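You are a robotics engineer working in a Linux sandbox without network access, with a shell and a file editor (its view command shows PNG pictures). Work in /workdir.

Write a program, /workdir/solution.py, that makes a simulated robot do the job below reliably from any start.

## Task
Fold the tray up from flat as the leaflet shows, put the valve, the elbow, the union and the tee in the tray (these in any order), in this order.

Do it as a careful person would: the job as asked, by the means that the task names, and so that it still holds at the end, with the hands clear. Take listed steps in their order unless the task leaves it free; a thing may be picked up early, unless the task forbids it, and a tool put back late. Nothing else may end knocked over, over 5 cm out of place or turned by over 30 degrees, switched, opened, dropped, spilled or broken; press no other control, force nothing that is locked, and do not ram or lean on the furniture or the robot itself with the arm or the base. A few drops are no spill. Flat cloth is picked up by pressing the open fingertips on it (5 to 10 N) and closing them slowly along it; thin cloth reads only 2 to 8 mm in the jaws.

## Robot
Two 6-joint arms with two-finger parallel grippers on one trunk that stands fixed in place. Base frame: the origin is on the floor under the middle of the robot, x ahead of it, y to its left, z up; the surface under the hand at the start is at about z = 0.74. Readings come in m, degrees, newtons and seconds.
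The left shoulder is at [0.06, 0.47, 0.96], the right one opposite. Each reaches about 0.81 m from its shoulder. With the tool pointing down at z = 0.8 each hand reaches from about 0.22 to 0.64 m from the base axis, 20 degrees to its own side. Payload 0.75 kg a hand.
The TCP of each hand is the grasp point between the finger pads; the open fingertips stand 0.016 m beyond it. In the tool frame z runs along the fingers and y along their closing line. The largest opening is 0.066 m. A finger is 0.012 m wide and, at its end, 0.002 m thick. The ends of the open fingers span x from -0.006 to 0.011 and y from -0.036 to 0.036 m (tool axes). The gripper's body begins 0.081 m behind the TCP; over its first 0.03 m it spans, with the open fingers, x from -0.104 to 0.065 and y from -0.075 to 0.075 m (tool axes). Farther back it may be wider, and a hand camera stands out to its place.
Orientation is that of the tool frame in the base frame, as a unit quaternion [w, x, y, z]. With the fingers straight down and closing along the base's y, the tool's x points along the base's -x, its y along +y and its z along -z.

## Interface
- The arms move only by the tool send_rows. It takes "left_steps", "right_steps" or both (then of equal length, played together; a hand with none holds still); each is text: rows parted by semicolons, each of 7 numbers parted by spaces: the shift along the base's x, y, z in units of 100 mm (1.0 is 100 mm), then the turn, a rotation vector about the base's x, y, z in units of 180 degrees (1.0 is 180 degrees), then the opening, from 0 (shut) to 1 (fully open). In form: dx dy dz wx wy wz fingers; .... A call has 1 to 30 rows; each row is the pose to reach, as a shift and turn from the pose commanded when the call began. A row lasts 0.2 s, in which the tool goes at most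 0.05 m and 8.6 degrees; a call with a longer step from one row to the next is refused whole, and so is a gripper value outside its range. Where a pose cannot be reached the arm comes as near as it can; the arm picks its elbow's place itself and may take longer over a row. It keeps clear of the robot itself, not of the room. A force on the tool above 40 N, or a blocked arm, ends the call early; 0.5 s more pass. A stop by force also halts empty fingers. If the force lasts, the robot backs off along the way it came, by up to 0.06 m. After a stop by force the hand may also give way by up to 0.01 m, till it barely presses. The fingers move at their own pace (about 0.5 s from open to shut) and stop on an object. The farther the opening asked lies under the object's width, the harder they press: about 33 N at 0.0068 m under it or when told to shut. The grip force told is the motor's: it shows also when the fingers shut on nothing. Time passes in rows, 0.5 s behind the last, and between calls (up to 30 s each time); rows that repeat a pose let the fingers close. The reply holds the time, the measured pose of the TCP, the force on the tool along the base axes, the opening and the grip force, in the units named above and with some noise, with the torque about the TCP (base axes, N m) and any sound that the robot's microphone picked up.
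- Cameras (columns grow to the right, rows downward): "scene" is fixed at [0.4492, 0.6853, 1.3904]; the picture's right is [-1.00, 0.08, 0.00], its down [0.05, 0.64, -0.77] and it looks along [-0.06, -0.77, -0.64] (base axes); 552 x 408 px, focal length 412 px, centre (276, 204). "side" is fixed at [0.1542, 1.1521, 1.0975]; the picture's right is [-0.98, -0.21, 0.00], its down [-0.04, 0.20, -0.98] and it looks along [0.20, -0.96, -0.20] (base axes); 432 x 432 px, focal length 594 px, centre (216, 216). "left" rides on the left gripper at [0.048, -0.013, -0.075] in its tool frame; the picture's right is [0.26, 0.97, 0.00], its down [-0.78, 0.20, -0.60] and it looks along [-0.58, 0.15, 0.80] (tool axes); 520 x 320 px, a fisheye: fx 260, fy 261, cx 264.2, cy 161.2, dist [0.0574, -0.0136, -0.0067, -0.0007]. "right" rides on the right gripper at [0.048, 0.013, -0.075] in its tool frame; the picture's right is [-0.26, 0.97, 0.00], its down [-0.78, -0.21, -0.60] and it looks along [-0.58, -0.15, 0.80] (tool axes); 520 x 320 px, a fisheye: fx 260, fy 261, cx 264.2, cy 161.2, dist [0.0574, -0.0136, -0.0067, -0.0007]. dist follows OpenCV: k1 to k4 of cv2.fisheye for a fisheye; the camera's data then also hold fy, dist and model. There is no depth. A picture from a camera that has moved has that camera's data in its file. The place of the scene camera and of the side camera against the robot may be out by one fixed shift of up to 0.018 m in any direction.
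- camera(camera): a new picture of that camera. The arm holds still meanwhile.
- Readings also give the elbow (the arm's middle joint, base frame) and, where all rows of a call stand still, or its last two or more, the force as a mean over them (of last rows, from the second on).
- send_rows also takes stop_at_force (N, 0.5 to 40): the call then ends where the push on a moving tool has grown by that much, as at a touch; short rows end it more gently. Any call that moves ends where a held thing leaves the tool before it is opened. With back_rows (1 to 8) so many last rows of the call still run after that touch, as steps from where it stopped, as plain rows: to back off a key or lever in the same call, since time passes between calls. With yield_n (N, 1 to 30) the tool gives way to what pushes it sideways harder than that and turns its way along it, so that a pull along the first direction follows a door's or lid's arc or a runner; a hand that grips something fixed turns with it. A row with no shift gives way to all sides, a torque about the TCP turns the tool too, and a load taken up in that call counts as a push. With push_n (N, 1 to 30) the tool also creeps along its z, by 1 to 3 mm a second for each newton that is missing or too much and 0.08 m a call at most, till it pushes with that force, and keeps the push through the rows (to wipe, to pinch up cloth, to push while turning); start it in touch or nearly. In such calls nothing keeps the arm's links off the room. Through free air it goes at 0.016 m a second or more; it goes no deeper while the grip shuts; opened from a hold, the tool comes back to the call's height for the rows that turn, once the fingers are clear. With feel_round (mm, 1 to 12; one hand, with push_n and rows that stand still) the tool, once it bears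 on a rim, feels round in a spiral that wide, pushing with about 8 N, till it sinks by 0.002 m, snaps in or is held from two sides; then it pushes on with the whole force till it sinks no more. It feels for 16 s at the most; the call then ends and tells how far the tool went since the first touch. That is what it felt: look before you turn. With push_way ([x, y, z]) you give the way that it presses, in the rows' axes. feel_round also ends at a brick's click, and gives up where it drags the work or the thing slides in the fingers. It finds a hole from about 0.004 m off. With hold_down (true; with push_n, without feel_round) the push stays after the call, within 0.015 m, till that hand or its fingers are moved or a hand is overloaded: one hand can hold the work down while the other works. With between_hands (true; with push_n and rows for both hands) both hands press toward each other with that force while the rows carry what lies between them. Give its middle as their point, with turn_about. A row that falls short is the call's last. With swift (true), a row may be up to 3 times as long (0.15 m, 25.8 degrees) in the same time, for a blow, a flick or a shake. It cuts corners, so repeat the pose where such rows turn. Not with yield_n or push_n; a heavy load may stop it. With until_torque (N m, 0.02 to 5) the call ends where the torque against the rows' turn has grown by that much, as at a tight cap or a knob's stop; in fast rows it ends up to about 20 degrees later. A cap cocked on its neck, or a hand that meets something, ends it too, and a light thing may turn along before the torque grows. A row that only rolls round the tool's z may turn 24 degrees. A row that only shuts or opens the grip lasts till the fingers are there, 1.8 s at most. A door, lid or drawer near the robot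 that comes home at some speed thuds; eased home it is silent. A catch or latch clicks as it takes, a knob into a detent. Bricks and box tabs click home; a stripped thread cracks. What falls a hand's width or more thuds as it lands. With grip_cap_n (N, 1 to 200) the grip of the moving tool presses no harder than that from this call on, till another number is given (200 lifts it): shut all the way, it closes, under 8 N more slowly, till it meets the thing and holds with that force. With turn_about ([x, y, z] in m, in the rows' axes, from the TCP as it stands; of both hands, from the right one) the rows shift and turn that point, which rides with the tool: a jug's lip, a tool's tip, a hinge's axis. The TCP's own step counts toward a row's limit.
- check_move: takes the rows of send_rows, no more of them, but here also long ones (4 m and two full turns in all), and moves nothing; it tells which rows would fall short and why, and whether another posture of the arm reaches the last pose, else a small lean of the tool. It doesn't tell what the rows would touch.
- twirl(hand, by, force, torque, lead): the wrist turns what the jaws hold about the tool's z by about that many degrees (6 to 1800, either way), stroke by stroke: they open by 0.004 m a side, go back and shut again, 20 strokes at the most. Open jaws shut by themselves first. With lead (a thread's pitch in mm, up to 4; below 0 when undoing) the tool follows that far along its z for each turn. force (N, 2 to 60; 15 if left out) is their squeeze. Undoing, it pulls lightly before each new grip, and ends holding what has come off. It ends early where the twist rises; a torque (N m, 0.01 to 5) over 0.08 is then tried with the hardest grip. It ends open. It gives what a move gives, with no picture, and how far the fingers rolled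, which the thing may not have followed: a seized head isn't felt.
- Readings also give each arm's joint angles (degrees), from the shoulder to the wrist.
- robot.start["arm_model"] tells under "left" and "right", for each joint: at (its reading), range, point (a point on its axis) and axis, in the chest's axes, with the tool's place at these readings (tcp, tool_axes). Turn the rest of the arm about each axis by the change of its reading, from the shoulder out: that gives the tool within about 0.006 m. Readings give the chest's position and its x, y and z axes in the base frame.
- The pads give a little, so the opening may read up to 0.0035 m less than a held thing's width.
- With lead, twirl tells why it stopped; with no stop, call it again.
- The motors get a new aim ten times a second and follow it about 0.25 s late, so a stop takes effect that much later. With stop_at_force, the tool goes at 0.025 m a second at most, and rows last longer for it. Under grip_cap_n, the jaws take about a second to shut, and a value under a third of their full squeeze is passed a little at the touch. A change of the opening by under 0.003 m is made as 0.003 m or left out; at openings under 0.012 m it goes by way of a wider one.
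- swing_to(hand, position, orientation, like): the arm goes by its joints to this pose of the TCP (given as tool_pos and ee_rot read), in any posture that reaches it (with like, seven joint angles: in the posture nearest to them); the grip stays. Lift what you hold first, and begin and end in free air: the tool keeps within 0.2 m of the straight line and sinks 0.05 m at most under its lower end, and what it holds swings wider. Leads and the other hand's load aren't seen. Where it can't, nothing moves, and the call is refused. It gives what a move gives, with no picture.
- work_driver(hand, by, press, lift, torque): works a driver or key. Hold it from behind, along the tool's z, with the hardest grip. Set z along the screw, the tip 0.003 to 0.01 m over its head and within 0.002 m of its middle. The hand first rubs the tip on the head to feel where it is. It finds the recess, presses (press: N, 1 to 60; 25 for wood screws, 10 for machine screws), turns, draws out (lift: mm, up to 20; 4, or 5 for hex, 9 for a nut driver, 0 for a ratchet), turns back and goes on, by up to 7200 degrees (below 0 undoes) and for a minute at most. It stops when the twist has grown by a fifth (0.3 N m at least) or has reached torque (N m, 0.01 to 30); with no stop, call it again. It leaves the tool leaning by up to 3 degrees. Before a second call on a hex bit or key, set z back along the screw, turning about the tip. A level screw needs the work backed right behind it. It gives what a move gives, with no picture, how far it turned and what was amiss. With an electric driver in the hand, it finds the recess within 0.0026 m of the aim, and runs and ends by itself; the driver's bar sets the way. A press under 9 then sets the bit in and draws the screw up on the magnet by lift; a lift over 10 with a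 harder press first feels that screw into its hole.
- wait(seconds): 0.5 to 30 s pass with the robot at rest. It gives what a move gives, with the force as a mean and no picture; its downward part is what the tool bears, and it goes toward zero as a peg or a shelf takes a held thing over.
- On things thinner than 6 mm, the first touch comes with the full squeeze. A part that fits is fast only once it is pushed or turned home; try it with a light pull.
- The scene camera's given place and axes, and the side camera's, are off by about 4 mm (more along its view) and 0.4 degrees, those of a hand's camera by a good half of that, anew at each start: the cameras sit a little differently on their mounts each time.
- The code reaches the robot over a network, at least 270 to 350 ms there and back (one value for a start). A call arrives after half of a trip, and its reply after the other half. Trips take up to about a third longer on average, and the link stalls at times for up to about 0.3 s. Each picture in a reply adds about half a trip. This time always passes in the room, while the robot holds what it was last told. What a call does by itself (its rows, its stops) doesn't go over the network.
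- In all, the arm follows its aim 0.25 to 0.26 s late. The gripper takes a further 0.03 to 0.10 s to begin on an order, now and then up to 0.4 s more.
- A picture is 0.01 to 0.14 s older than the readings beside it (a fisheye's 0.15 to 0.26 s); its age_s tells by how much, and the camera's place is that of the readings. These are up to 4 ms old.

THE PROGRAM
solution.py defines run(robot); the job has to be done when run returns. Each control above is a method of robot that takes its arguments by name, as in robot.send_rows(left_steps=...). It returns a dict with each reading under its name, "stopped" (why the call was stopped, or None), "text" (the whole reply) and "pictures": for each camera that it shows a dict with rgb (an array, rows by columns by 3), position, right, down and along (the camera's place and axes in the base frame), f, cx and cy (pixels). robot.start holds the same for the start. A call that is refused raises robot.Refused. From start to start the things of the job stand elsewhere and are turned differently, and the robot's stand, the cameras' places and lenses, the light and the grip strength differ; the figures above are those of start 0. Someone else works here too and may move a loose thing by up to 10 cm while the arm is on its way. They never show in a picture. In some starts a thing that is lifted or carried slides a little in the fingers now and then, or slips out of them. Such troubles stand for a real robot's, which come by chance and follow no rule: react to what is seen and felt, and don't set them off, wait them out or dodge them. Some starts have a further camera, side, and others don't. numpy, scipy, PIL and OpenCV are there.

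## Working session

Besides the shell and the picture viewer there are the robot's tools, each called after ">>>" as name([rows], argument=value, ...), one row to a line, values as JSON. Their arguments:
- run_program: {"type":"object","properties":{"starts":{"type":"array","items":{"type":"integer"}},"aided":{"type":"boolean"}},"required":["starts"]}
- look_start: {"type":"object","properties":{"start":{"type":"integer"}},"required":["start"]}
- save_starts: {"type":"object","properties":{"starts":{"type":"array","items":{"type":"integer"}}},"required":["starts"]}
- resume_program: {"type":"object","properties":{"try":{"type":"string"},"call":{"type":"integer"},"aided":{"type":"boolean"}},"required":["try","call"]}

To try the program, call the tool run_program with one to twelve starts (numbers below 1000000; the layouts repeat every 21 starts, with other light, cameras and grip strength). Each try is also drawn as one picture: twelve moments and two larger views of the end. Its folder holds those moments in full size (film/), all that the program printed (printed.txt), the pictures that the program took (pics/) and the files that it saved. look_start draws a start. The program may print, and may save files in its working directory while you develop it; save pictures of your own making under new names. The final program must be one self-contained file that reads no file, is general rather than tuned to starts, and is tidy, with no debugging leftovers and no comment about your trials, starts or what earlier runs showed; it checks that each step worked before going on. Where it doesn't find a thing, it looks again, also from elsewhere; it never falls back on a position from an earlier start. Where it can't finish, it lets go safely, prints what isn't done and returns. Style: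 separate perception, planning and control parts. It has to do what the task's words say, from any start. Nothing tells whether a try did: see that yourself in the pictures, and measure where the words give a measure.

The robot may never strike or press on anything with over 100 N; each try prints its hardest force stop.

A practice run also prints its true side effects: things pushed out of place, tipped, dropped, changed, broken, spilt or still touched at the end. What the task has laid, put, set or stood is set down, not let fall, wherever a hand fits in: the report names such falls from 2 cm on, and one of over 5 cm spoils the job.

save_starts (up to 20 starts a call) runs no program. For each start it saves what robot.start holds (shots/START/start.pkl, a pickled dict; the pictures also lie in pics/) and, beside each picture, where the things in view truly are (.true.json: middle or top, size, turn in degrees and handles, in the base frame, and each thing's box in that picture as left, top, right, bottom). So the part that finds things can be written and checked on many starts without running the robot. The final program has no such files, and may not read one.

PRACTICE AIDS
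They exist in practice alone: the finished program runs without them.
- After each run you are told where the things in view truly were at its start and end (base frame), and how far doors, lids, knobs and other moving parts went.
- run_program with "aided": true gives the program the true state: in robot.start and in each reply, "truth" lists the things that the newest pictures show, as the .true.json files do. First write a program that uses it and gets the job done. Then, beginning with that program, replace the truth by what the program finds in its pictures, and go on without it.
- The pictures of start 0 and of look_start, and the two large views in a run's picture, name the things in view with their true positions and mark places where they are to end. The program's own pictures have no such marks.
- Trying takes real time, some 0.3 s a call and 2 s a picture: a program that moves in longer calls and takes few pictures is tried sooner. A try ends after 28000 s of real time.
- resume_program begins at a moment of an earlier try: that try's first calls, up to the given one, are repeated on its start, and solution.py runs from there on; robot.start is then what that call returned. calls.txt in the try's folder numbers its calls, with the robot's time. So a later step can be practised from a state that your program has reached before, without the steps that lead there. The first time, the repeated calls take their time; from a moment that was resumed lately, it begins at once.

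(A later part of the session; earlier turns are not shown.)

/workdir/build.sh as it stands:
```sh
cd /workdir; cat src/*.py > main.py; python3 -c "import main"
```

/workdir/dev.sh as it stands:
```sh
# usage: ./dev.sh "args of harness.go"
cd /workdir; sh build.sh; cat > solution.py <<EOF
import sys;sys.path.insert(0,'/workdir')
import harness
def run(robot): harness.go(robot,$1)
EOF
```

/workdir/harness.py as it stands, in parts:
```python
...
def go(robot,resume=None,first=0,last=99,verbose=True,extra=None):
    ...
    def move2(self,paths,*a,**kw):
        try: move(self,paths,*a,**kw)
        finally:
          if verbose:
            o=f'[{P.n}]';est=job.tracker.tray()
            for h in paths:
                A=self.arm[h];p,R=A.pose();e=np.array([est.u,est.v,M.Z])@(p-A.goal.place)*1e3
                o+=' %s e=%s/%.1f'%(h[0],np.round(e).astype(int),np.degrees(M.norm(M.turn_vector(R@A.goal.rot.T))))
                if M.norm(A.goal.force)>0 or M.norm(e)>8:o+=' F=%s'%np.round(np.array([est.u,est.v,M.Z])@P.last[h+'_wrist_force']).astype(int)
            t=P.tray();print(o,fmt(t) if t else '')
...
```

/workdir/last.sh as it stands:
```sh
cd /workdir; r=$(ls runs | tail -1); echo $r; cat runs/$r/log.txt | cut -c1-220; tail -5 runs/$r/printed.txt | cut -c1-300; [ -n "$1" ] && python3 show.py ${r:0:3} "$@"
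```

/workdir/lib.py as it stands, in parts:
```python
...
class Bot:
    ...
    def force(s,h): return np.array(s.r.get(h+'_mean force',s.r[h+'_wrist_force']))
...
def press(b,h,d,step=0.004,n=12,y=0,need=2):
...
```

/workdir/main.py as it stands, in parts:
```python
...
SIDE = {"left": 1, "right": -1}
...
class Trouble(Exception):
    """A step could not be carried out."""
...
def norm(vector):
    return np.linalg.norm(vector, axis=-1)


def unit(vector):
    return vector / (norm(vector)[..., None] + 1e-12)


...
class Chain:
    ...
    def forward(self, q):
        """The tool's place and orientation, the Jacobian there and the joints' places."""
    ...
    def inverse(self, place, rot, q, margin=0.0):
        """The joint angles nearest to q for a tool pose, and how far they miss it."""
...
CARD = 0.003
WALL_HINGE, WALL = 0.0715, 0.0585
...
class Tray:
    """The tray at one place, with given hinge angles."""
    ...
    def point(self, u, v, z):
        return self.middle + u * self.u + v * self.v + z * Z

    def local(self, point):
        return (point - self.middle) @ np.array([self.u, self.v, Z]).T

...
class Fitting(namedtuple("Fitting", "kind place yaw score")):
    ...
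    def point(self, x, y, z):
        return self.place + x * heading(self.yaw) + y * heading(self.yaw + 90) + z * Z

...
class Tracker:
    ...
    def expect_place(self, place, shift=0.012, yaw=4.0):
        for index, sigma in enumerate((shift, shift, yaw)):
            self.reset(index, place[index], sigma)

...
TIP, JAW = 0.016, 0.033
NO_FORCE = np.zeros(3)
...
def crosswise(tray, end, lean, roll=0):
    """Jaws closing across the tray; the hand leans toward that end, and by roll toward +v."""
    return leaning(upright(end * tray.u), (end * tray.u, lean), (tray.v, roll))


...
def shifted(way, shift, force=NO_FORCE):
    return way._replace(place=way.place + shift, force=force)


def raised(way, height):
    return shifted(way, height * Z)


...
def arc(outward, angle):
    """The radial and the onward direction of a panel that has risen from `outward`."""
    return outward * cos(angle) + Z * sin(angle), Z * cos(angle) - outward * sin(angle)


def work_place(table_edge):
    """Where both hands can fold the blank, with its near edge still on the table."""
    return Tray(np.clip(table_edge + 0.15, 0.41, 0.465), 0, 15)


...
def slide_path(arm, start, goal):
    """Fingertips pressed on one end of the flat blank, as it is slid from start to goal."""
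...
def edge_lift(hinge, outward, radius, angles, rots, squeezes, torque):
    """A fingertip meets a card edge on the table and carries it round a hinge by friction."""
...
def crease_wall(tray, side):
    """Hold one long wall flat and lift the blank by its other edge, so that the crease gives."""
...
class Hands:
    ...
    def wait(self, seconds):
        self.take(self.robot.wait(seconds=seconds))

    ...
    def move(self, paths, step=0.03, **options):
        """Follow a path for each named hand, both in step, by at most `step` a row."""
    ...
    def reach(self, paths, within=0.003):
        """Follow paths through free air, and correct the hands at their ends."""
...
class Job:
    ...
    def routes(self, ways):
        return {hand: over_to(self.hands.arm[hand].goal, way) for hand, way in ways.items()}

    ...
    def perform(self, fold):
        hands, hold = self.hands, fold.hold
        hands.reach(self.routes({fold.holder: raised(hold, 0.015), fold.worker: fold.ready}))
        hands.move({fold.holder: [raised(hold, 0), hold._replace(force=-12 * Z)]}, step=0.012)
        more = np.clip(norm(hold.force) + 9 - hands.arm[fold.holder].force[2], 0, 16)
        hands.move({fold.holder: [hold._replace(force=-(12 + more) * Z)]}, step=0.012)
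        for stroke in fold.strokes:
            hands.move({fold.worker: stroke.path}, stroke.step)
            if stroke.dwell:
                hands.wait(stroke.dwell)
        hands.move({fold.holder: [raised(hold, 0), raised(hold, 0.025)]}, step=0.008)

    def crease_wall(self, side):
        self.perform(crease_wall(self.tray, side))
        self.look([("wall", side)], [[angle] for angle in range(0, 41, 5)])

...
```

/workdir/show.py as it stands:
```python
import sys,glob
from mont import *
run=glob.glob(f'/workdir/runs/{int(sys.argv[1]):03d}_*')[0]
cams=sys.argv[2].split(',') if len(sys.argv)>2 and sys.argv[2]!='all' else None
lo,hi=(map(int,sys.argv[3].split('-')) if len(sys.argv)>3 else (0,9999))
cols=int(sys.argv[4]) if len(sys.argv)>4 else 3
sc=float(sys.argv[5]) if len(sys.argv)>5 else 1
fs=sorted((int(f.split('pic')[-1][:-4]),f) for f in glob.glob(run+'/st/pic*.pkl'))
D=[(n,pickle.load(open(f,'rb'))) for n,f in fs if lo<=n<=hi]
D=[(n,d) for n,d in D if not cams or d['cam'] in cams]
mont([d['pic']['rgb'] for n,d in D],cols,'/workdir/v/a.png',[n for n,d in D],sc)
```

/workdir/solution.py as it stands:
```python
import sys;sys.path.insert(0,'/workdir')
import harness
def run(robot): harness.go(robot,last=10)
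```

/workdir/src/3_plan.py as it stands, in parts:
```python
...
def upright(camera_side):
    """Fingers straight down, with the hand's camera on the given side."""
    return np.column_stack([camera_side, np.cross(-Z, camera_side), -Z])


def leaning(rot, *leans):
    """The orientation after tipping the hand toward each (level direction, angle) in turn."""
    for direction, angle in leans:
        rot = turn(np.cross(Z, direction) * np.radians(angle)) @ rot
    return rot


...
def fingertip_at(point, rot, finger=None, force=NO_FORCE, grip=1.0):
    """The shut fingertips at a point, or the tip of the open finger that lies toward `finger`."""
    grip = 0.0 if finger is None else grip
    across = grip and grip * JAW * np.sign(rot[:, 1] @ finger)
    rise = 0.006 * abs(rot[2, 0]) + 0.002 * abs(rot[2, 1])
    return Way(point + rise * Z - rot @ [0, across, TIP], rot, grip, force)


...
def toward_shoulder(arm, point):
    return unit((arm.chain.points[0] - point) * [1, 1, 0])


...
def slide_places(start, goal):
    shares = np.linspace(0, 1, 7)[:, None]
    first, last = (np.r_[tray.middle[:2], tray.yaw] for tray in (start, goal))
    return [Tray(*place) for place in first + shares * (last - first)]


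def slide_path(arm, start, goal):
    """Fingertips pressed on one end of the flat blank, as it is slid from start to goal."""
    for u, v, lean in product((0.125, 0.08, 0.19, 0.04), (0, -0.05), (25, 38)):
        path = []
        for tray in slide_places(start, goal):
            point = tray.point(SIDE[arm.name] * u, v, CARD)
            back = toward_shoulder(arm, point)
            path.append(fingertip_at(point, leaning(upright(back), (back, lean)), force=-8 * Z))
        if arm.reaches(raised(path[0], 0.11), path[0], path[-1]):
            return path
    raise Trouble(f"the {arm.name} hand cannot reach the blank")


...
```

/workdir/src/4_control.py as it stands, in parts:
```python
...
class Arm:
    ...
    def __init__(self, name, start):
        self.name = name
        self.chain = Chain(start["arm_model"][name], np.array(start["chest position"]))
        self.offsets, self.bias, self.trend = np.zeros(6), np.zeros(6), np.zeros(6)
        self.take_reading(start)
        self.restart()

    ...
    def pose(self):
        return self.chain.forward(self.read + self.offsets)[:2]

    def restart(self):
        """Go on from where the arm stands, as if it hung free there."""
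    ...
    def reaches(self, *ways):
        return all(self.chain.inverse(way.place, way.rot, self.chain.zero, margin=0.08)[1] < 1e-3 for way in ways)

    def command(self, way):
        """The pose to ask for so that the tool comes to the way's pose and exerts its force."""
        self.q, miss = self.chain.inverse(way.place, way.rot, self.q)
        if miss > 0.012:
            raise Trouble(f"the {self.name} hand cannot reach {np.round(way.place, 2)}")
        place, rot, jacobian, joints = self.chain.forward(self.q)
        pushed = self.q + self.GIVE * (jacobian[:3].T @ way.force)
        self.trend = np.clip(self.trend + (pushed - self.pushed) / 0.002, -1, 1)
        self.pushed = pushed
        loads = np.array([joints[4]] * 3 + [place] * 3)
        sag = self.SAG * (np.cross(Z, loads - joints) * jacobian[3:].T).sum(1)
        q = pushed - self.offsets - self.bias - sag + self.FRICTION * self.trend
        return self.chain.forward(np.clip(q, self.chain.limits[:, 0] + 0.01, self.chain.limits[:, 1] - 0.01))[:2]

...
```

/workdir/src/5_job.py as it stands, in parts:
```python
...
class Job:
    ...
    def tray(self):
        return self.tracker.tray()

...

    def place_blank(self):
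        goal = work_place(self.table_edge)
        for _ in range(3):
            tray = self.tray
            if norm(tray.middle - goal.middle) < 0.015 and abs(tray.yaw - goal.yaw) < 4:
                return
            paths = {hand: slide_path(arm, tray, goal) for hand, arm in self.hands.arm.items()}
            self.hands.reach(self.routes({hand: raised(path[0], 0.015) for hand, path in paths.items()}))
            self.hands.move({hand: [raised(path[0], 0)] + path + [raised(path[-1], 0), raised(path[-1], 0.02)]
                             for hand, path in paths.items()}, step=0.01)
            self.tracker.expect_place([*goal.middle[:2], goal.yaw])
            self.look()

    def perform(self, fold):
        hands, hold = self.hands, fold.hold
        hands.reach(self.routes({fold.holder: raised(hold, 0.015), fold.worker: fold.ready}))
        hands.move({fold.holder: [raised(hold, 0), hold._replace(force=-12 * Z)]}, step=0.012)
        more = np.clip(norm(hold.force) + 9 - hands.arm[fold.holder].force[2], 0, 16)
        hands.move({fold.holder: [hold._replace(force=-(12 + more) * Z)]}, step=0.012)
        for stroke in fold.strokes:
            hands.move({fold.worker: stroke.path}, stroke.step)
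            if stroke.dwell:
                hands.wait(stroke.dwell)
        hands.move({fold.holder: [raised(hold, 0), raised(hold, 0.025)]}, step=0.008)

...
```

```bash
cd /workdir; cat > exp.py <<'EOF'
from main import *
def f(job,P):
    goal=work_place(0.25);tray=job.tray;H=job.hands
    paths={hand: slide_path(arm, tray, goal) for hand, arm in H.arm.items()}
    H.reach(job.routes({hand: raised(path[0], 0.015) for hand, path in paths.items()}))
    print({h:P.last[h+'_wrist_force'] for h in SIDE})
    for h,A in H.arm.items():
        J=A.chain.forward(A.q)[2][:3];C=J@np.diag(A.GIVE)@J.T;print(h,np.round(C*1e3,2),np.degrees(A.q))
    H.move({h:[raised(p[0],0)] for h,p in paths.items()},step=0.01)
    print({h:P.last[h+'_wrist_force'] for h in SIDE})
    for i in range(7):
        H.move({h:[p[i]] for h,p in paths.items()},step=0.01)
EOF
sh dev.sh "resume='036',first=1,last=0,extra=__import__('exp').f"
```

```text
(no output)
```

>>> resume_program(try="036_start0", call=6, aided=true)

```text
start 0: the program ran to its end; ended at 24 s after 11 calls; force stops 0; side effects: van tray right side is still touched; van tray left side is still touched; picture: runs/037_start0/film.png
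truly, at the start (base frame, m): tray middle [0.347, -0.01, 0.741], turned 78.0 degrees; valve middle [0.398, 0.339, 0.763], turned 95.0 degrees; tray inside top [0.344, -0.009, 0.743], turned 78.0 degrees; elbow middle [0.296, -0.331, 0.752], turned -92.0 degrees; union middle [0.54, 0.269, 0.761], turned 174.0 degrees; tee middle [0.375, -0.342, 0.752], turned 66.0 degrees; tray right outer wall middle [0.375, 0.125, 0.741], turned to 0.0 degrees (shut 90.0, open 0.0); tray right wall top middle [0.382, 0.156, 0.741], turned to 0.0 degrees (shut 90.0, open 0.0); tray right back ear middle [0.278, 0.144, 0.741], turned to 0.0 degrees (shut 90.0, open 0.0); tray right inner wall middle [0.388, 0.188, 0.741], turned to 0.0 degrees (shut 90.0, open 0.0); tray back wall middle [0.249, 0.01, 0.741], turned to -0.0 degrees (shut 90.0, open 0.0); tray right front ear middle [0.472, 0.104, 0.741], turned to 0.0 degrees (shut 90.0, open 0.0); tray front wall middle [0.446, -0.03, 0.741], turned to 0.0 degrees (shut 90.0, open 0.0); tray left outer wall middle [0.32, -0.145, 0.741], turned to 0.0 degrees (shut 90.0, open 0.0); tray left wall top middle [0.313, -0.176, 0.741], turned to 0.0 degrees (shut 90.0, open 0.0); tray left inner wall middle [0.307, -0.208, 0.741], turned to 0.0 degrees (shut 90.0, open 0.0)
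truly, at the end (base frame, m): tray middle [0.404, 0.01, 0.741], turned 99.0 degrees; valve middle [0.398, 0.339, 0.763], turned 95.0 degrees; tray inside top [0.4, 0.009, 0.743], turned 99.0 degrees; elbow middle [0.296, -0.331, 0.752], turned -92.0 degrees; union middle [0.54, 0.269, 0.761], turned 174.0 degrees; tee middle [0.375, -0.342, 0.752], turned 66.0 degrees; tray left outer wall middle [0.427, -0.126, 0.741], turned to -0.0 degrees (shut 90.0, open 0.0); tray right outer wall middle [0.382, 0.146, 0.741], turned to -0.0 degrees (shut 90.0, open 0.0); tray left wall top middle [0.432, -0.158, 0.741], turned to 0.2 degrees (shut 90.0, open 0.0); tray right wall top middle [0.376, 0.177, 0.741], turned to 0.1 degrees (shut 90.0, open 0.0); tray left inner wall middle [0.437, -0.189, 0.742], turned to -0.0 degrees (shut 90.0, open 0.0); tray right inner wall middle [0.371, 0.209, 0.742], turned to 0.0 degrees (shut 90.0, open 0.0); tray right back ear middle [0.284, 0.129, 0.742], turned to 0.0 degrees (shut 90.0, open 0.0); tray left front ear middle [0.525, -0.109, 0.742], turned to 0.0 degrees (shut 90.0, open 0.0); tray left back ear middle [0.329, -0.142, 0.742], turned to 0.0 degrees (shut 90.0, open 0.0); tray right front ear middle [0.48, 0.161, 0.742], turned to 0.0 degrees (shut 90.0, open 0.0)
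truly, parts that move: tray right outer wall turns from 90 (shut) to 0 (open) degrees: 0 at the start, 0 to 0 on the way, -0 at the end; tray right wall top turns from 90 (shut) to 0 (open) degrees: 0 at the start, 0 to 0.1 on the way, 0.1 at the end; tray right back ear turns from 90 (shut) to 0 (open) degrees: 0 at the start, 0 to 0 on the way, 0 at the end; tray right inner wall turns from 90 (shut) to 0 (open) degrees: 0 at the start, 0 to 0 on the way, 0 at the end; tray back wall turns from 90 (shut) to 0 (open) degrees: -0 at the start, -0 to -0 on the way, -0 at the end; tray right front ear turns from 90 (shut) to 0 (open) degrees: 0 at the start, 0 to 0 on the way, 0 at the end; tray front wall turns from 90 (shut) to 0 (open) degrees: 0 at the start, 0 to 0 on the way, 0 at the end; tray left outer wall turns from 90 (shut) to 0 (open) degrees: 0 at the start, 0 to 0 on the way, -0 at the end
```

```bash
cd /workdir; ./last.sh | cut -c1-170
```

```text
037_start0
== step 1 at call 6 t=6.9
[7] l e=[ 0 -1 -1]/0.7 r e=[-2 -1 -3]/0.3 (347 -10 -12.0) W 0? -0? E 0 0 0 0 L 0 0 0 R 0 0 0
[8] r e=[ 1 -1  0]/0.2 (347 -10 -12.0) W 0? -0? E 0 0 0 0 L 0 0 0 R 0 0 0
[9] l e=[ 0 -1  0]/0.2 (347 -10 -12.0) W 0? -0? E 0 0 0 0 L 0 0 0 R 0 0 0
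{'left': [1.2, -1.4, -1.9], 'right': [0.6, -0.2, -1.5]}
left [[ 2.3   0.83  0.74]
 [ 0.83  2.08 -0.85]
 [ 0.74 -0.85  1.46]] [ 48.9155  29.4498 112.3339   0.0101  13.2589  -0.0503]
right [[ 2.04 -0.46  0.64]
 [-0.46  1.8   0.83]
 [ 0.64  0.83  1.18]] [ 52.183   23.8155 124.1007  -0.0187   7.1289  -0.0131]
[10] l e=[-1  1  5]/0.7 r e=[ 4 -1  5]/0.6 (348 -10 -12.0) W 0? -0? E 0 0 0 0 L -0 0 0 R -0 0 0
{'left': [-3.8, 4.2, 9.8], 'right': [-5.1, -7.3, 14.1]}
[11] l e=[-1  1  4]/0.9 F=[ 0  0 18] r e=[ 4 -1  4]/0.8 F=[ 0  0 18] (348 -10 -12.0) W 0? -0? E 0 0 0 0 L -0 0 0 R -0 0 0
[12] l e=[0 1 5]/0.8 F=[-1  1  8] r e=[  5 -12   5]/1.7 F=[ -9 -10  26] (352 -6 -10.0) W 0? -0? E 0 0 0 0 L -0 0 0 R -0 0 -0
[13] l e=[3 2 4]/0.6 F=[0 0 8] r e=[  7 -15   4]/1.9 F=[-11 -11  25] (362 -1 -6.0) W 0? -0? E 0 0 0 0 L -0 0 0 R -0 0 -0
[14] l e=[5 2 4]/0.6 F=[0 1 8] r e=[  8 -15   5]/2.0 F=[ -9 -11  24] (373 3 -3.0) W 0? -0? E 0 0 0 0 L -0 0 0 R -0 0 -0
[15] l e=[6 2 4]/0.8 F=[1 0 8] r e=[  9 -13   5]/1.9 F=[ -7 -10  22] (384 6 1.0) W 0? -0? E 0 0 0 0 L -0 0 0 R -0 0 -0
[16] l e=[6 2 4]/0.9 F=[ 3 -1 10] r e=[  9 -13   5]/1.9 F=[-9 -9 22] (393 9 5.0) W 0? -0? E 0 0 0 0 L -0 0 0 R -0 0 -0
[17] l e=[6 3 4]/0.6 F=[ 5 -4 13] r e=[  8 -11   5]/1.6 F=[ -9 -10  22] (404 10 9.0) W 0? -0? E 0 0 0 0 L -0 0 0 R -0 0 -0
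```

```bash
cd /workdir; for r in 026_start0 035_start2 035_start7; do echo $r; grep -E "^\[[0-9]+\] [lr] e=.*F=" runs/$r/log.txt | cut -c1-90 | head -24; done
```

```text
026_start0
[23] l e=[0 2 4]/0.9 F=[ 2  0 39] (413 4 12.1) W 0 0 E 0 0 0 0 L 0 0 -0? R 0 0 0?
[24] r e=[2 2 4]/0.6 F=[ -3 -11   8] (413 4 12.1) W 0 0 E 0 0 0 0 L 0 0 -0? R 0 0 0?
[26] r e=[ 1 -4 -1]/1.9 F=[ -6 -14   8] (436 9 12.0 t46) W 46 7 E 0 0 0 0 L 4 0 -0? R 4 0 
[33] r e=[1 2 5]/0.8 F=[-4 -1 33] (415 5 12.1) W 15 -0 E 0 0 0 0 L 1 0 -0? R 1 0 -0?
[34] l e=[0 1 4]/0.5 F=[2 7 7] (415 5 12.1) W 15 -0 E 0 0 0 0 L 1 0 -0? R 1 0 -0?
[36] l e=[ -2 -14 -12]/2.1 F=[-4  5  1] (396 1 12.0 t43) W 41 43 E 0 0 0 0 L 5 0 -0? R 5 0
[43] r e=[0 0 2]/1.1 F=[-1  1 36] (415 6 12.1) W 21 15 E 0 0? 0 0 L 1 0 -0? R 1 0 -0
[44] l e=[ 0 -4 -3]/0.5 F=[-3 10 -1] (415 6 12.1) W 49 15 E 0 0? 0 0 L 1 0 -0? R 1 0 -0
[45] l e=[ 0 -5 -6]/0.7 F=[-5  9 -4] (415 6 12.1) W 95 15 E 0 0? 0 0 L 1 0 -0? R 1 0 -0
[46] l e=[ 1 -6 -5]/0.9 F=[-3  7  0] (415 6 12.1) W 134 15 E -0 0 -0 0 L 0 0 -0? R 0 0 -0?
[55] l e=[0 1 1]/0.1 F=[-1  3 38] (415 6 12.1) W 68 15 E -0 0 -0 0 L 0 0 -0? R 0 0 -0?
[56] r e=[2 5 7]/1.1 F=[ 0 -7 -2] (415 6 12.1) W 68 51 E -0 0 -0 0 L 0 0 -0? R 0 0 -0?
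[57] r e=[0 1 3]/0.6 F=[-2 -8 -2] (415 6 12.1) W 68 86 E -0 0 -0 0 L 0 0 -0? R 0 0 -0?
[58] r e=[0 1 1]/0.6 F=[-1 -7  2] (415 6 12.1) W 68 122 E -0 0 -0 0 L 0 0 -0? R 0 0 -0?
035_start2
035_start7
```

```bash
cd /workdir; python3 - <<'EOF'
s=open('src/4_control.py').read()
s=s.replace("""        self.offsets, self.bias, self.trend = np.zeros(6), np.zeros(6), np.zeros(6)
""","""        self.offsets, self.bias, self.trend = np.zeros(6), np.zeros(6), np.zeros(6)
        self.drop = 0.002
""")
s=s.replace("""        return self.chain.forward(self.read + self.offsets)[:2]

""","""        place, rot = self.chain.forward(self.read + self.offsets)[:2]
        return place - self.drop * Z, rot

    def touched(self):
        \"\"\"Learn from fingertips that rest on a known surface how far below their reading they are.\"\"\"
        self.drop = np.clip(self.drop + 0.8 * (self.pose()[0] - self.goal.place)[2], -0.008, 0.012)

""")
s=s.replace("self.chain.inverse(way.place, way.rot, self.q)","self.chain.inverse(way.place + self.drop * Z, way.rot, self.q)")
open('src/4_control.py','w').write(s)
s=open('src/3_plan.py').read()
old=s[s.index("    for u, v, lean in product((0.125"):s.index("    raise Trouble(f\"the {arm.name} hand cannot reach the blank")]
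new='''    for u, v, lean in product((0.125, 0.08, 0.19, 0.04), (0, -0.05), (20, 30, 38)):
        points = [tray.point(SIDE[arm.name] * u, v, CARD) for tray in slide_places(start, goal)]
        back, drag = toward_shoulder(arm, points[3]), 4 * unit(points[-1] - points[0])
        rot = leaning(upright(back), (back, lean))
        path = [fingertip_at(point, rot, force=drag * (number > 0) - 7 * Z) for number, point in enumerate(points)]
        if arm.reaches(raised(path[0], 0.11), path[0], path[-1]):
            return path
'''
s=s.replace(old,new)
open('src/3_plan.py','w').write(s)
s=open('src/5_job.py').read()
old=s[s.index("            self.hands.move({hand: [raised(path[0], 0)] + path"):s.index("            self.tracker.expect_place([*goal")]
new='''            self.press({hand: path[0] for hand, path in paths.items()})
            self.hands.move({hand: path + [raised(path[-1], 0), raised(path[-1], 0.02)] for hand, path in paths.items()}, 0.006)
'''
s=s.replace(old,new)
s=s.replace('''    def place_blank(self):''','''    def press(self, ways):
        """Set fingertips down on the card, which also tells how high they truly are."""
        self.hands.move({hand: [raised(way, 0), way] for hand, way in ways.items()}, 0.008)
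        for hand in ways:
            self.hands.arm[hand].touched()

    def place_blank(self):''')
s=s.replace('''        hands.move({fold.holder: [raised(hold, 0), hold._replace(force=-12 * Z)]}, step=0.012)
''','''        self.press({fold.holder: hold._replace(force=-12 * Z)})
        hands.move({fold.holder: [hands.arm[fold.holder].goal]})
''')
open('src/5_job.py','w').write(s)
s=open('harness.py').read()
s=s.replace("if M.norm(A.goal.force)>0 or","o+=' d%.0f'%(A.drop*1e3)\n                if M.norm(A.goal.force)>0 or")
open('harness.py','w').write(s)
EOF
sh dev.sh "last=10"
```

```text
(no output)
```

>>> run_program(starts=[0], aided=true)

```text
start 0: the program ran to its end; ended at 89 s after 39 calls; force stops 1, the hardest at 43 N; side effects: none; picture: runs/038_start0/film.png
truly, at the start (base frame, m): tray middle [0.347, -0.01, 0.741], turned 78.0 degrees; valve middle [0.398, 0.339, 0.763], turned 95.0 degrees; tray inside top [0.344, -0.009, 0.743], turned 78.0 degrees; elbow middle [0.296, -0.331, 0.752], turned -92.0 degrees; union middle [0.54, 0.269, 0.761], turned 174.0 degrees; tee middle [0.375, -0.342, 0.752], turned 66.0 degrees; tray right outer wall middle [0.375, 0.125, 0.741], turned to 0.0 degrees (shut 90.0, open 0.0); tray right wall top middle [0.382, 0.156, 0.741], turned to 0.0 degrees (shut 90.0, open 0.0); tray right back ear middle [0.278, 0.144, 0.741], turned to 0.0 degrees (shut 90.0, open 0.0); tray right inner wall middle [0.388, 0.188, 0.741], turned to 0.0 degrees (shut 90.0, open 0.0); tray back wall middle [0.249, 0.01, 0.741], turned to -0.0 degrees (shut 90.0, open 0.0); tray right front ear middle [0.472, 0.104, 0.741], turned to 0.0 degrees (shut 90.0, open 0.0); tray front wall middle [0.446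, -0.03, 0.741], turned to 0.0 degrees (shut 90.0, open 0.0); tray left outer wall middle [0.32, -0.145, 0.741], turned to 0.0 degrees (shut 90.0, open 0.0); tray left wall top middle [0.313, -0.176, 0.741], turned to 0.0 degrees (shut 90.0, open 0.0); tray left inner wall middle [0.307, -0.208, 0.741], turned to 0.0 degrees (shut 90.0, open 0.0)
truly, at the end (base frame, m): tray middle [0.409, 0.002, 0.741], turned 104.0 degrees; valve middle [0.398, 0.339, 0.763], turned 95.0 degrees; tray inside top [0.405, 0.001, 0.743], turned 104.0 degrees; elbow middle [0.296, -0.331, 0.752], turned -92.0 degrees; union middle [0.54, 0.269, 0.761], turned 174.0 degrees; tee middle [0.375, -0.342, 0.752], turned 66.0 degrees; tray back wall middle [0.311, -0.022, 0.742], turned to 0.0 degrees (shut 90.0, open 0.0); tray front wall middle [0.506, 0.026, 0.742], turned to 0.1 degrees (shut 90.0, open 0.0); tray left back ear middle [0.345, -0.155, 0.742], turned to 0.0 degrees (shut 90.0, open 0.0); tray right front ear middle [0.473, 0.159, 0.742], turned to 0.1 degrees (shut 90.0, open 0.0); tray left front ear middle [0.538, -0.108, 0.742], turned to 0.1 degrees (shut 90.0, open 0.0); tray right back ear middle [0.28, 0.112, 0.742], turned to 0.0 degrees (shut 90.0, open 0.0); tray left outer wall middle [0.441, -0.132, 0.742], turned to 0.0 degrees (shut 90.0, open 0.0); tray right outer wall middle [0.376, 0.136, 0.742], turned to 0.0 degrees (shut 90.0, open 0.0); tray left wall top middle [0.449, -0.163, 0.742], turned to 0.0 degrees (shut 90.0, open 0.0); tray right wall top middle [0.368, 0.167, 0.742], turned to 0.0 degrees (shut 90.0, open 0.0)
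truly, parts that move: tray right outer wall turns from 90 (shut) to 0 (open) degrees: 0 at the start, 0 to 0.6 on the way, 0 at the end; tray right wall top turns from 90 (shut) to 0 (open) degrees: 0 at the start, 0 to 0.1 on the way, 0 at the end; tray right back ear turns from 90 (shut) to 0 (open) degrees: 0 at the start, 0 to 0 on the way, 0 at the end; tray right inner wall turns from 90 (shut) to 0 (open) degrees: 0 at the start, 0 to 0 on the way, -0 at the end; tray back wall turns from 90 (shut) to 0 (open) degrees: -0 at the start, -0.4 to 1.1 on the way, 0 at the end; tray right front ear turns from 90 (shut) to 0 (open) degrees: 0 at the start, 0 to 0.1 on the way, 0.1 at the end; tray front wall turns from 90 (shut) to 0 (open) degrees: 0 at the start, 0 to 3.7 on the way, 0.1 at the end; tray left outer wall turns from 90 (shut) to 0 (open) degrees: 0 at the start, 0 to 0.6 on the way, 0 at the end
```

```bash
cd /workdir; ./last.sh | cut -c1-150
```

```text
038_start0
== step 0 at call 0 t=0.0
[3] l e=[ 0 -2  0]/0.2 d2 r e=[1 0 1]/0.3 d2 (347 -10 -12.0) W 0? -0? E 0 0 0 0 L 0 0 0 R 0 0 0
[6] FIT True 339 346 (347 -11 -11.9) W -0 -0 E 0 -0 0 -0 L -0 -0 -0 R -0 -0 -0 
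      true (347 -10 -12.0) W 0? -0? E 0 0 0 0 L 0 0 0 R 0 0 0
found True
== step 1 at call 6 t=5.7
[7] l e=[ 0 -2 -2]/0.6 d2 r e=[-3 -1 -3]/0.5 d2 (347 -10 -12.0) W 0? -0? E 0 0 0 0 L 0 0 0 R 0 0 0
[8] r e=[2 0 1]/0.3 d2 (347 -10 -12.0) W 0? -0? E 0 0 0 0 L 0 0 0 R 0 0 0
[9] l e=[ 0 -1  2]/0.1 d2 F=[ 3 -4 21] r e=[4 0 2]/0.8 d2 F=[ 3  1 12] (348 -11 -12.0) W 0? -0? E 0 0 0 0 L -0 0 0 R -0 0 -0
[11] l e=[-2 -1 -1]/0.6 d4 r e=[2 2 1]/0.2 d4 (406 5 8.0) W 0? -0? E 0 0 0 0 L -0 0 0 R -0 0 -0
[12] l e=[0 0 2]/0.3 d4 r e=[0 1 2]/0.3 d4 (406 5 8.0) W 0? -0? E 0 0 0 0 L -0 0 0 R -0 0 -0
[14] FIT True 261 257 (407 4 7.6) W -0 0 E 0 0 0 0 L -0 -0 -0 R -0 -0 -0 
      true (406 5 8.0) W 0? -0? E 0 0 0 0 L -0 0 0 R -0 0 -0
[15] l e=[ 1 -1 -1]/0.4 d4 r e=[0 1 0]/0.1 d4 (406 5 8.0) W 0? -0? E 0 0 0 0 L -0 0 0 R -0 0 -0
[16] l e=[ 2 -1  0]/0.2 d4 F=[ 0  0 14] r e=[-1  1  1]/0.2 d4 F=[ 0  3 10] (406 5 8.0) W 0? -0? E 0 0 0 0 L -0 0 0 R -0 0 -0
[17] l e=[ 0  0 -1]/0.3 d4 r e=[0 2 0]/0.1 d5 (410 2 14.0) W 0? -0? E 0 0 0 0 L 0 0 0 R -0 0 -0
[18] l e=[0 0 1]/0.1 d4 r e=[1 0 2]/0.4 d5 (410 2 14.0) W 0? -0? E 0 0 0 0 L 0 0 0 R -0 0 -0
[20] FIT True 258 253 (411 1 13.7) W -0 -0 E 0 0 0 0 L 0 0 0 R -0 -0 -0 
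      true (410 2 14.0) W 0? -0? E 0 0 0 0 L 0 0 0 R -0 0 -0
== step 2 at call 20 t=41.3
[21] l e=[0 0 0]/0.3 d4 r e=[2 1 1]/0.4 d5 (410 2 13.9) W 0 0 E 0 0 0 0 L 0 0 0? R -0 0 -0?
[22] l e=[-1  2  1]/0.8 d4 F=[-2  2 18] (410 2 13.9) W -0 0 E 0 0 0 0 L 0 0 0? R 0 0 -0?
[23] l e=[-1  2  0]/0.8 d5 F=[-6  5 12] (409 2 13.9) W -0 0 E 0 0 0 0 L 0 0 0? R 0 0 -0?
[24] l e=[-1  2  0]/0.9 d5 F=[-7  4 30] (409 2 13.9) W -0 0 E 0 0 0 0 L 0 0 0? R 0 0 -0?
[25] r e=[-4  3  0]/0.4 d5 F=[ -4 -17   5] (409 2 13.9) W -0 -0 E 0 0 0 0 L 0 0 0? R 0 0 -0?
[26] r e=[-4  3 -3]/0.8 d5 F=[ -2 -13  -2] (410 2 14.0 t4) W 4 1 E 0 0 0 0 L 1 0 0? R 1 0 -0?
[27] r e=[-17  15  -7]/2.0 d5 F=[-3 -5 -1] (409 3 13.9) W 0 -0 E 0 0? 0 -0 L 0 0 -0 R 0 0 -0?
[29] r e=[0 2 1]/0.4 d5 (409 3 13.9) W 0 -0 E 0 -0 0 -0 L 0 0 -0? R 0 0 -0?
[30] l e=[ 3  0 -5]/0.5 d5 (410 3 13.9) W 0 -0 E 0 -0 0 -0 L 0 0 -0? R 0 0 -0?
[31] l e=[ 1 -1  0]/0.2 d5 r e=[-2  1  2]/0.3 d5 (410 3 14.0) W 0? -0? E 0 -0 0 -0 L 0 0 -0 R 0 0 -0
[33] FIT True 259 257 (411 2 13.7) W -0 -0 E 0 0 0 0 L 0 -0 -0 R -0 -0 -0 
      true (410 3 14.0) W 0? -0? E 0 -0 0 -0 L 0 0 -0 R 0 0 -0
== step 3 at call 33 t=76.3
[34] r e=[0 1 3]/0.3 d5 l e=[ 0  0 -2]/0.3 d5 (410 3 13.9) W 0 -0 E 0 -0 0 -0 L 0 0 -0? R 0 0 -0?
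[35] r e=[ 0  0 -1]/0.4 d5 (410 3 13.9) W 0 -0 E 0 -0 0 -0 L 0 0 -0? R 0 0 -0?
[36] r e=[1 0 1]/0.2 d5 F=[-1  0 19] (410 3 13.9) W 0 -0 E 0 0 0 0 L 0 0 -0? R 0 0 -0?
[37] r e=[0 0 0]/0.3 d6 F=[ 2  4 11] (409 3 13.9) W 0 -0 E 0 0 0 0 L 0 0 -0? R 0 0 -0?
[38] r e=[0 0 0]/0.4 d6 F=[-3  0 35] (409 3 13.9) W 0 -0 E 0 0 0 0 L 0 0 -0? R 0 0 -0?
   !! 39 stops so far: 1, the hardest at 43 N
   !! 39 stopped in row 7 (right hand): the force on the tool passed its limit at 43 N (the readings are from after the stop); the commanded pose is n
[39] l e=[0 0 0]/0.0 d5 (409 2 13.9) W 0 0 E 0 0 0 0 L 0 0 -0? R 0 0 -0?
Traceback (most recent call last):
  File "/workdir/harness.py", line 77, in go
    step()
    ~~~~^^
  File "/workdir/main.py", line 1072, in <lambda>
    return [self.find_blank, self.place_blank, lambda: self.crease_wall(1), lambda: self.crease_wall(-1),
                                                                                    ~~~~~~~~~~~~~~~~^^^^
  File "/workdir/main.py", line 1044, in crease_wall
    self.perform(crease_wall(self.tray, side))
    ~~~~~~~~~~~~^^^^^^^^^^^^^^^^^^^^^^^^^^^^^^
  File "/workdir/main.py", line 1038, in perform
    hands.move({fold.worker: stroke.path}, stroke.step)
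    ~~~~~~~~~~^^^^^^^^^^^^^^^^^^^^^^^^^^^^^^^^^^^^^^^^^
  File "/workdir/harness.py", line 52, in move2
    try: move(self,paths,*a,**kw)
         ~~~~^^^^^^^^^^^^^^^^^^^^
  File "/workdir/main.py", line 912, in move
    self.send(rows, **options)
    ~~~~~~~~~^^^^^^^^^^^^^^^^^
  File "/workdir/main.py", line 929, in send
    raise Trouble(f"a move ended early: {reply['stopped'] or 'out of reach'}")
main.Trouble: a move ended early: stopped in row 7 (right hand): the force on the tool passed its limit at 43 N (the readings are from after the stop)
```

```bash
cd /workdir; python3 - <<'EOF'
s=open('src/5_job.py').read()
old=s[s.index("        hands.move({fold.holder: [hands.arm[fold.holder].goal]})"):s.index("        for stroke in fold.strokes:")]
s=s.replace(old,"        hands.move({fold.holder: [hold]}, 0.012)\n")
open('src/5_job.py','w').write(s)
EOF
cat > exp.py <<'EOF'
from main import *
def f(job,P):
    H=job.hands;side=1
    fold=crease_wall(job.tray,side);hold=fold.hold;W=fold.worker
    H.reach(job.routes({fold.holder: raised(hold, 0.015), fold.worker: fold.ready}))
    job.press({fold.holder: hold._replace(force=-12 * Z)});H.move({fold.holder:[hold]},0.012)
    print('hold',P.last[fold.holder+'_wrist_force'])
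    t0=P.tray();e0=job.tray
    for press,sq,roll in[(7,11,20),(3,11,20),(7,14,20),(7,8,20),(7,11,8),(7,11,30),(7,11,0),(7,17,20),(7,14,8),(7,11,20)]:
        t=P.tray();tray=Tray(*(e0.middle+t.middle-t0.middle)[:2],e0.yaw+t.yaw-t0.yaw)
        angles=np.r_[0,5,10,13];outward=-side*tray.v
        rots=[crosswise(tray,-side,0,-side*(roll-0.4*a)) for a in angles]
        meet,lift=edge_lift(tray.point(-side*0.005,side*WALL_HINGE,0),outward,2*WALL_HINGE+WALL,angles,rots,[sq]*4,0.4)
        meet[2]=lift[0]._replace(force=lift[0].force-press*Z)
        H.reach({W:[raised(meet[0],0.015)]})
        H.move({W:meet},0.008);A=H.arm[W];e=tray.local(A.pose()[0])-tray.local(A.goal.place);F=A.force@np.array([tray.u,tray.v,Z]).T
        H.move({W:lift},0.008);o=[P.tray().angle['wall',side]]
        for k in range(5):
            if o[-1]<1:break
            H.wait(2);o.append(P.tray().angle['wall',side])
        print(press,sq,roll,'e',np.round(e*1e3),'F',np.round(F),np.round(o,1),np.round(P.tray().middle[:2]*1e3),P.tray().yaw,np.round(H.arm[fold.holder].force))
        H.move({W:[lift[2]._replace(force=NO_FORCE),shifted(lift[2],0.02*outward)]},0.012)
EOF
sh dev.sh "resume='038',first=2,last=0,verbose=False,extra=__import__('exp').f"
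```

```text
(no output)
```

>>> resume_program(try="038_start0", call=20, aided=true)

```text
start 0: the program ran to its end; ended at 263 s after 89 calls; force stops 0; side effects: van tray front is still touched; picture: runs/039_start0/film.png
truly, at the start (base frame, m): tray middle [0.347, -0.01, 0.741], turned 78.0 degrees; valve middle [0.398, 0.339, 0.763], turned 95.0 degrees; tray inside top [0.344, -0.009, 0.743], turned 78.0 degrees; elbow middle [0.296, -0.331, 0.752], turned -92.0 degrees; union middle [0.54, 0.269, 0.761], turned 174.0 degrees; tee middle [0.375, -0.342, 0.752], turned 66.0 degrees; tray right outer wall middle [0.375, 0.125, 0.741], turned to 0.0 degrees (shut 90.0, open 0.0); tray right wall top middle [0.382, 0.156, 0.741], turned to 0.0 degrees (shut 90.0, open 0.0); tray right back ear middle [0.278, 0.144, 0.741], turned to 0.0 degrees (shut 90.0, open 0.0); tray right inner wall middle [0.388, 0.188, 0.741], turned to 0.0 degrees (shut 90.0, open 0.0); tray back wall middle [0.249, 0.01, 0.741], turned to -0.0 degrees (shut 90.0, open 0.0); tray right front ear middle [0.472, 0.104, 0.741], turned to 0.0 degrees (shut 90.0, open 0.0); tray front wall middle [0.446, -0.03, 0.741], turned to 0.0 degrees (shut 90.0, open 0.0); tray left outer wall middle [0.32, -0.145, 0.741], turned to 0.0 degrees (shut 90.0, open 0.0); tray left wall top middle [0.313, -0.176, 0.741], turned to 0.0 degrees (shut 90.0, open 0.0); tray left inner wall middle [0.307, -0.208, 0.741], turned to 0.0 degrees (shut 90.0, open 0.0)
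truly, at the end (base frame, m): tray middle [0.413, 0.007, 0.742], turned 104.0 degrees; valve middle [0.398, 0.339, 0.763], turned 95.0 degrees; tray inside top [0.409, 0.006, 0.743], turned 104.0 degrees; elbow middle [0.296, -0.331, 0.752], turned -92.0 degrees; union middle [0.54, 0.269, 0.761], turned 174.0 degrees; tee middle [0.375, -0.342, 0.752], turned 66.0 degrees; tray front wall middle [0.511, 0.03, 0.741], turned to 0.0 degrees (shut 90.0, open 0.0); tray back wall middle [0.315, -0.017, 0.742], turned to 0.5 degrees (shut 90.0, open 0.0); tray right front ear middle [0.477, 0.163, 0.742], turned to 0.2 degrees (shut 90.0, open 0.0); tray left back ear middle [0.349, -0.15, 0.742], turned to -0.1 degrees (shut 90.0, open 0.0); tray left front ear middle [0.542, -0.103, 0.742], turned to 0.1 degrees (shut 90.0, open 0.0); tray right back ear middle [0.284, 0.116, 0.742], turned to -0.1 degrees (shut 90.0, open 0.0); tray right outer wall middle [0.381, 0.14, 0.742], turned to 0.2 degrees (shut 90.0, open 0.0); tray left outer wall middle [0.446, -0.127, 0.742], turned to 0.2 degrees (shut 90.0, open 0.0); tray right wall top middle [0.373, 0.172, 0.742], turned to -0.1 degrees (shut 90.0, open 0.0); tray left wall top middle [0.453, -0.158, 0.742], turned to -0.1 degrees (shut 90.0, open 0.0)
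truly, parts that move: tray right outer wall turns from 90 (shut) to 0 (open) degrees: 0 at the start, 0 to 2.1 on the way, 0.2 at the end; tray right wall top turns from 90 (shut) to 0 (open) degrees: 0 at the start, -0.1 to 0.1 on the way, -0.1 at the end; tray right back ear turns from 90 (shut) to 0 (open) degrees: 0 at the start, -0.2 to 0.3 on the way, -0.1 at the end; tray right inner wall turns from 90 (shut) to 0 (open) degrees: 0 at the start, 0 to 0 on the way, 0 at the end; tray back wall turns from 90 (shut) to 0 (open) degrees: -0 at the start, -0 to 7.4 on the way, 0.5 at the end; tray right front ear turns from 90 (shut) to 0 (open) degrees: 0 at the start, 0 to 0.2 on the way, 0.2 at the end; tray front wall turns from 90 (shut) to 0 (open) degrees: 0 at the start, 0 to 12.8 on the way, 0 at the end; tray left outer wall turns from 90 (shut) to 0 (open) degrees: 0 at the start, 0 to 2.1 on the way, 0.2 at the end
```

```bash
cd /workdir; ./last.sh | cut -c1-170
```

```text
039_start0
== step 2 at call 20 t=42.1
hold [3.4, -4.1, 25.8]
7 11 20 e [-2.  2. -0.] F [ -2. -11.   7.] [11.2 11.6 11.8 11.9 12.  12.2] [411.   3.] 14.0 [ 4. -4. 27.]
3 11 20 e [-2.  2. -0.] F [ -5. -13.   4.] [11.5 11.7 11.9 12.  12.1 12.3] [412.   3.] 14.0 [ 4. -4. 27.]
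7 14 20 e [-3.  2. -0.] F [ -5. -18.  10.] [11.3 11.6 11.7 11.8 12.  12.1] [413.   4.] 14.0 [ 4. -4. 27.]
7 8 20 e [-1.  2. -0.] F [-1. -9.  8.] [11.7 12.1 12.3 12.5 12.6 12.7] [413.   5.] 14.0 [ 4. -2. 27.]
7 11 8 e [-2.  1. -0.] F [ -3. -14.   9.] [11.8 12.3 12.4 12.6 12.7 12.8] [413.   5.] 14.0 [ 3. -2. 28.]
7 11 30 e [-2.  3. -0.] F [ -2. -11.  10.] [11.4 11.8 11.9 12.  12.1 12.2] [413.   5.] 14.0 [ 4. -2. 27.]
7 11 0 e [-0.  1.  3.] F [ -4. -15.  12.] [-0.] [411.   5.] 13.897176315015358 [ 3. -1. 28.]
7 17 20 e [-3.  3. -1.] F [ -4. -18.  10.] [11.  11.2 11.3 11.3 11.4 11.5] [414.   6.] 14.0 [ 5. -3. 26.]
7 14 8 e [-4.  1. -0.] F [ -5. -17.  10.] [10.9 11.2 11.4 11.5 11.7 11.9] [415.   7.] 14.0 [ 5. -2. 26.]
7 11 20 e [-1.  2. -0.] F [ -2. -13.   9.] [11.5 11.8 12.  12.1 12.3 12.4] [415.   7.] 14.0 [ 5. -2. 27.]
```

```bash
cd /workdir; cat > exp.py <<'EOF'
from main import *
def f(job,P):
    H=job.hands;side=1
    fold=crease_wall(job.tray,side);hold=fold.hold;W=fold.worker
    H.reach(job.routes({fold.holder: raised(hold, 0.015), fold.worker: fold.ready}))
    job.press({fold.holder: hold._replace(force=-12 * Z)});H.move({fold.holder:[hold]},0.012)
    s=fold.strokes
    H.move({W:s[0].path},s[0].step);H.move({W:s[1].path},s[1].step)
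    for w in s[2].path: H.move({W:[w]},s[2].step)
EOF
sh dev.sh "resume='038',first=2,last=0,extra=__import__('exp').f"
```

```text
(no output)
```

>>> resume_program(try="038_start0", call=20, aided=true)

```text
start 0: the program ran to its end; ended at 67 s after 14 calls; force stops 0; side effects: van tray front is still touched; picture: runs/040_start0/film.png
truly, at the start (base frame, m): tray middle [0.347, -0.01, 0.741], turned 78.0 degrees; valve middle [0.398, 0.339, 0.763], turned 95.0 degrees; tray inside top [0.344, -0.009, 0.743], turned 78.0 degrees; elbow middle [0.296, -0.331, 0.752], turned -92.0 degrees; union middle [0.54, 0.269, 0.761], turned 174.0 degrees; tee middle [0.375, -0.342, 0.752], turned 66.0 degrees; tray right outer wall middle [0.375, 0.125, 0.741], turned to 0.0 degrees (shut 90.0, open 0.0); tray right wall top middle [0.382, 0.156, 0.741], turned to 0.0 degrees (shut 90.0, open 0.0); tray right back ear middle [0.278, 0.144, 0.741], turned to 0.0 degrees (shut 90.0, open 0.0); tray right inner wall middle [0.388, 0.188, 0.741], turned to 0.0 degrees (shut 90.0, open 0.0); tray back wall middle [0.249, 0.01, 0.741], turned to -0.0 degrees (shut 90.0, open 0.0); tray right front ear middle [0.472, 0.104, 0.741], turned to 0.0 degrees (shut 90.0, open 0.0); tray front wall middle [0.446, -0.03, 0.741], turned to 0.0 degrees (shut 90.0, open 0.0); tray left outer wall middle [0.32, -0.145, 0.741], turned to 0.0 degrees (shut 90.0, open 0.0); tray left wall top middle [0.313, -0.176, 0.741], turned to 0.0 degrees (shut 90.0, open 0.0); tray left inner wall middle [0.307, -0.208, 0.741], turned to 0.0 degrees (shut 90.0, open 0.0)
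truly, at the end (base frame, m): tray middle [0.41, 0.002, 0.746], turned 104.0 degrees; valve middle [0.398, 0.339, 0.763], turned 95.0 degrees; tray inside top [0.406, 0.001, 0.747], turned 104.0 degrees; elbow middle [0.296, -0.331, 0.752], turned -92.0 degrees; union middle [0.54, 0.269, 0.761], turned 174.0 degrees; tee middle [0.375, -0.342, 0.752], turned 66.0 degrees; tray front wall middle [0.508, 0.027, 0.741], turned to 3.2 degrees (shut 90.0, open 0.0); tray right front ear middle [0.473, 0.159, 0.742], turned to 0.1 degrees (shut 90.0, open 0.0); tray left front ear middle [0.54, -0.107, 0.742], turned to 0.1 degrees (shut 90.0, open 0.0); tray right outer wall middle [0.377, 0.136, 0.746], turned to 0.5 degrees (shut 90.0, open 0.0); tray left outer wall middle [0.444, -0.131, 0.746], turned to 0.5 degrees (shut 90.0, open 0.0); tray back wall middle [0.313, -0.022, 0.751], turned to 0.4 degrees (shut 90.0, open 0.0); tray right wall top middle [0.369, 0.167, 0.746], turned to 0.1 degrees (shut 90.0, open 0.0); tray left wall top middle [0.451, -0.163, 0.746], turned to 0.1 degrees (shut 90.0, open 0.0); tray left back ear middle [0.347, -0.155, 0.751], turned to 0.0 degrees (shut 90.0, open 0.0); tray right inner wall middle [0.361, 0.198, 0.746], turned to 0.0 degrees (shut 90.0, open 0.0)
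truly, parts that move: tray right outer wall turns from 90 (shut) to 0 (open) degrees: 0 at the start, 0 to 3.1 on the way, 0.5 at the end; tray right wall top turns from 90 (shut) to 0 (open) degrees: 0 at the start, 0 to 0.1 on the way, 0.1 at the end; tray right back ear turns from 90 (shut) to 0 (open) degrees: 0 at the start, 0 to 0 on the way, 0 at the end; tray right inner wall turns from 90 (shut) to 0 (open) degrees: 0 at the start, 0 to 0 on the way, 0 at the end; tray back wall turns from 90 (shut) to 0 (open) degrees: -0 at the start, -0 to 7 on the way, 0.4 at the end; tray right front ear turns from 90 (shut) to 0 (open) degrees: 0 at the start, 0 to 0.1 on the way, 0.1 at the end; tray front wall turns from 90 (shut) to 0 (open) degrees: 0 at the start, 0 to 27.6 on the way, 3.2 at the end; tray left outer wall turns from 90 (shut) to 0 (open) degrees: 0 at the start, 0 to 3 on the way, 0.5 at the end
```

```bash
cd /workdir; ./last.sh | cut -c1-120
```

```text
040_start0
== step 2 at call 20 t=42.1
[21] l e=[ 1  0 -1]/0.5 d4 r e=[2 1 2]/0.2 d5 (410 2 13.9) W 0 0 E 0 0 0 0 L 0 0 0? R -0 0 -0?
[22] l e=[0 2 1]/0.6 d4 F=[ 0  0 19] (409 2 13.9) W -0 0 E 0 0 0 0 L 0 0 0? R 0 0 -0?
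[23] l e=[0 2 0]/0.8 d5 F=[-4  3 28] (409 2 13.9) W -0 0 E 0 0 0 0 L 0 0 0? R 0 0 -0?
[24] r e=[-4  3  0]/0.4 d5 F=[ -4 -14   3] (410 2 13.9) W -0 -0 E 0 0 0 0 L 0 0 0? R 0 0 -0?
[25] r e=[-4  3 -1]/0.7 d5 F=[  0 -13  -2] (411 2 14.0 t4) W 4 1 E 0 0 0 0 L 1 0 0? R 1 0 -0?
[26] r e=[-4  3 -1]/0.8 d5 F=[ -1 -12  -1] (411 2 14.0 t9) W 9 3 E 0 0 0 0 L 2 0 0? R 2 0 -0?
[27] r e=[-4  3 -1]/0.9 d5 F=[ -1 -12  -1] (412 3 14.0 t13) W 13 6 E 0 0 0 0 L 2 0 0? R 2 0 -0?
[28] r e=[-4  2 -2]/0.8 d5 F=[ -2 -12   0] (414 3 14.0 t17) W 17 7 E 0 0 0 0 L 3 0 0? R 3 0 -0?
[29] r e=[-4  3  0]/0.8 d5 F=[ -6 -15   3] (416 4 14.0 t23) W 23 7 E 0 0 0 0 L 3 0 0? R 3 0 -0?
[30] r e=[-4  2 -1]/0.8 d5 F=[ -4 -13   3] (419 4 14.0 t28) W 28 7 E 0 0 0 0 L 3 0 0? R 3 0 -0?
[31] r e=[-24  24  -1]/3.2 d5 F=[-2 -4  0] (410 2 14.0 t3) W 3 0 E 0 0? 0 0 L 0 0 0 R 0 0 -0?
[32] r e=[-21  20  -3]/2.5 d5 F=[-3 -4  1] (410 2 14.0 t3) W 3 0 E 0 0? 0 0 L 0 0 0 R 0 0 -0?
[33] r e=[-20  18  -5]/2.2 d5 F=[-3 -4  0] (410 2 14.0 t3) W 3 0 E 0 0? 0 0 L 0 0 0 R 0 0 -0?
[34] r e=[-18  16  -8]/2.1 d5 F=[-4 -6 -1] (410 2 14.0 t3) W 3 0 E 0 0? 0 0 L 0 0 0 R 0 0 -0?
```

```bash
cd /workdir; cat > exp.py <<'EOF'
from main import *
def f(job,P):
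    H=job.hands;side=1
    fold=crease_wall(job.tray,side);hold=fold.hold;W=fold.worker
    H.reach(job.routes({fold.holder: raised(hold, 0.015), fold.worker: fold.ready}))
    job.press({fold.holder: hold._replace(force=-12 * Z)});H.move({fold.holder:[hold]},0.012)
    tray=job.tray;outward=-side*tray.v;A=H.arm[W];hinge=tray.point(-side*0.005,side*WALL_HINGE,0)
    def L(angles,sq,roll=20):
        return edge_lift(hinge,outward,2*WALL_HINGE+WALL,angles,[crosswise(tray,-side,0,-side*(roll-0.4*a)) for a in angles],[sq]*len(angles),0.4)
    def rep(tag):
        t=P.tray();p,R=A.pose();tip=p+R@[0,JAW*np.sign(R[:,1]@outward),TIP]
        a,b=t.angle['wall',1],t.angle['wall',1]+t.angle['wall',-1]
        edge=hinge+0.143*arc(outward,a)[0]+WALL*arc(outward,b)[0];r,o=arc(outward,b)
        print(tag,'W %.1f %.1f'%(a,b-a),'tip rad %.1f onw %.1f'%((tip-edge)@r*1e3,(tip-edge)@o*1e3),'F rad %.1f onw %.1f'%(A.force@r,A.force@o));return a
    meet,lift=L([0],11);meet[2]=lift[0]._replace(force=lift[0].force-7*Z)
    H.move({W:meet},0.008);rep('meet')
    for a in range(5,41,5):
        H.move({W:L([a],11)[1]},0.008)
        if rep(a)<a-8:return
    for sq in (10,9,8,7,6,5,4,3):
        H.move({W:L([40],sq)[1]*3},0.008)
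        if rep(sq)<25:return
EOF
sh dev.sh "resume='038',first=2,last=0,verbose=False,extra=__import__('exp').f"
```

```text
(no output)
```

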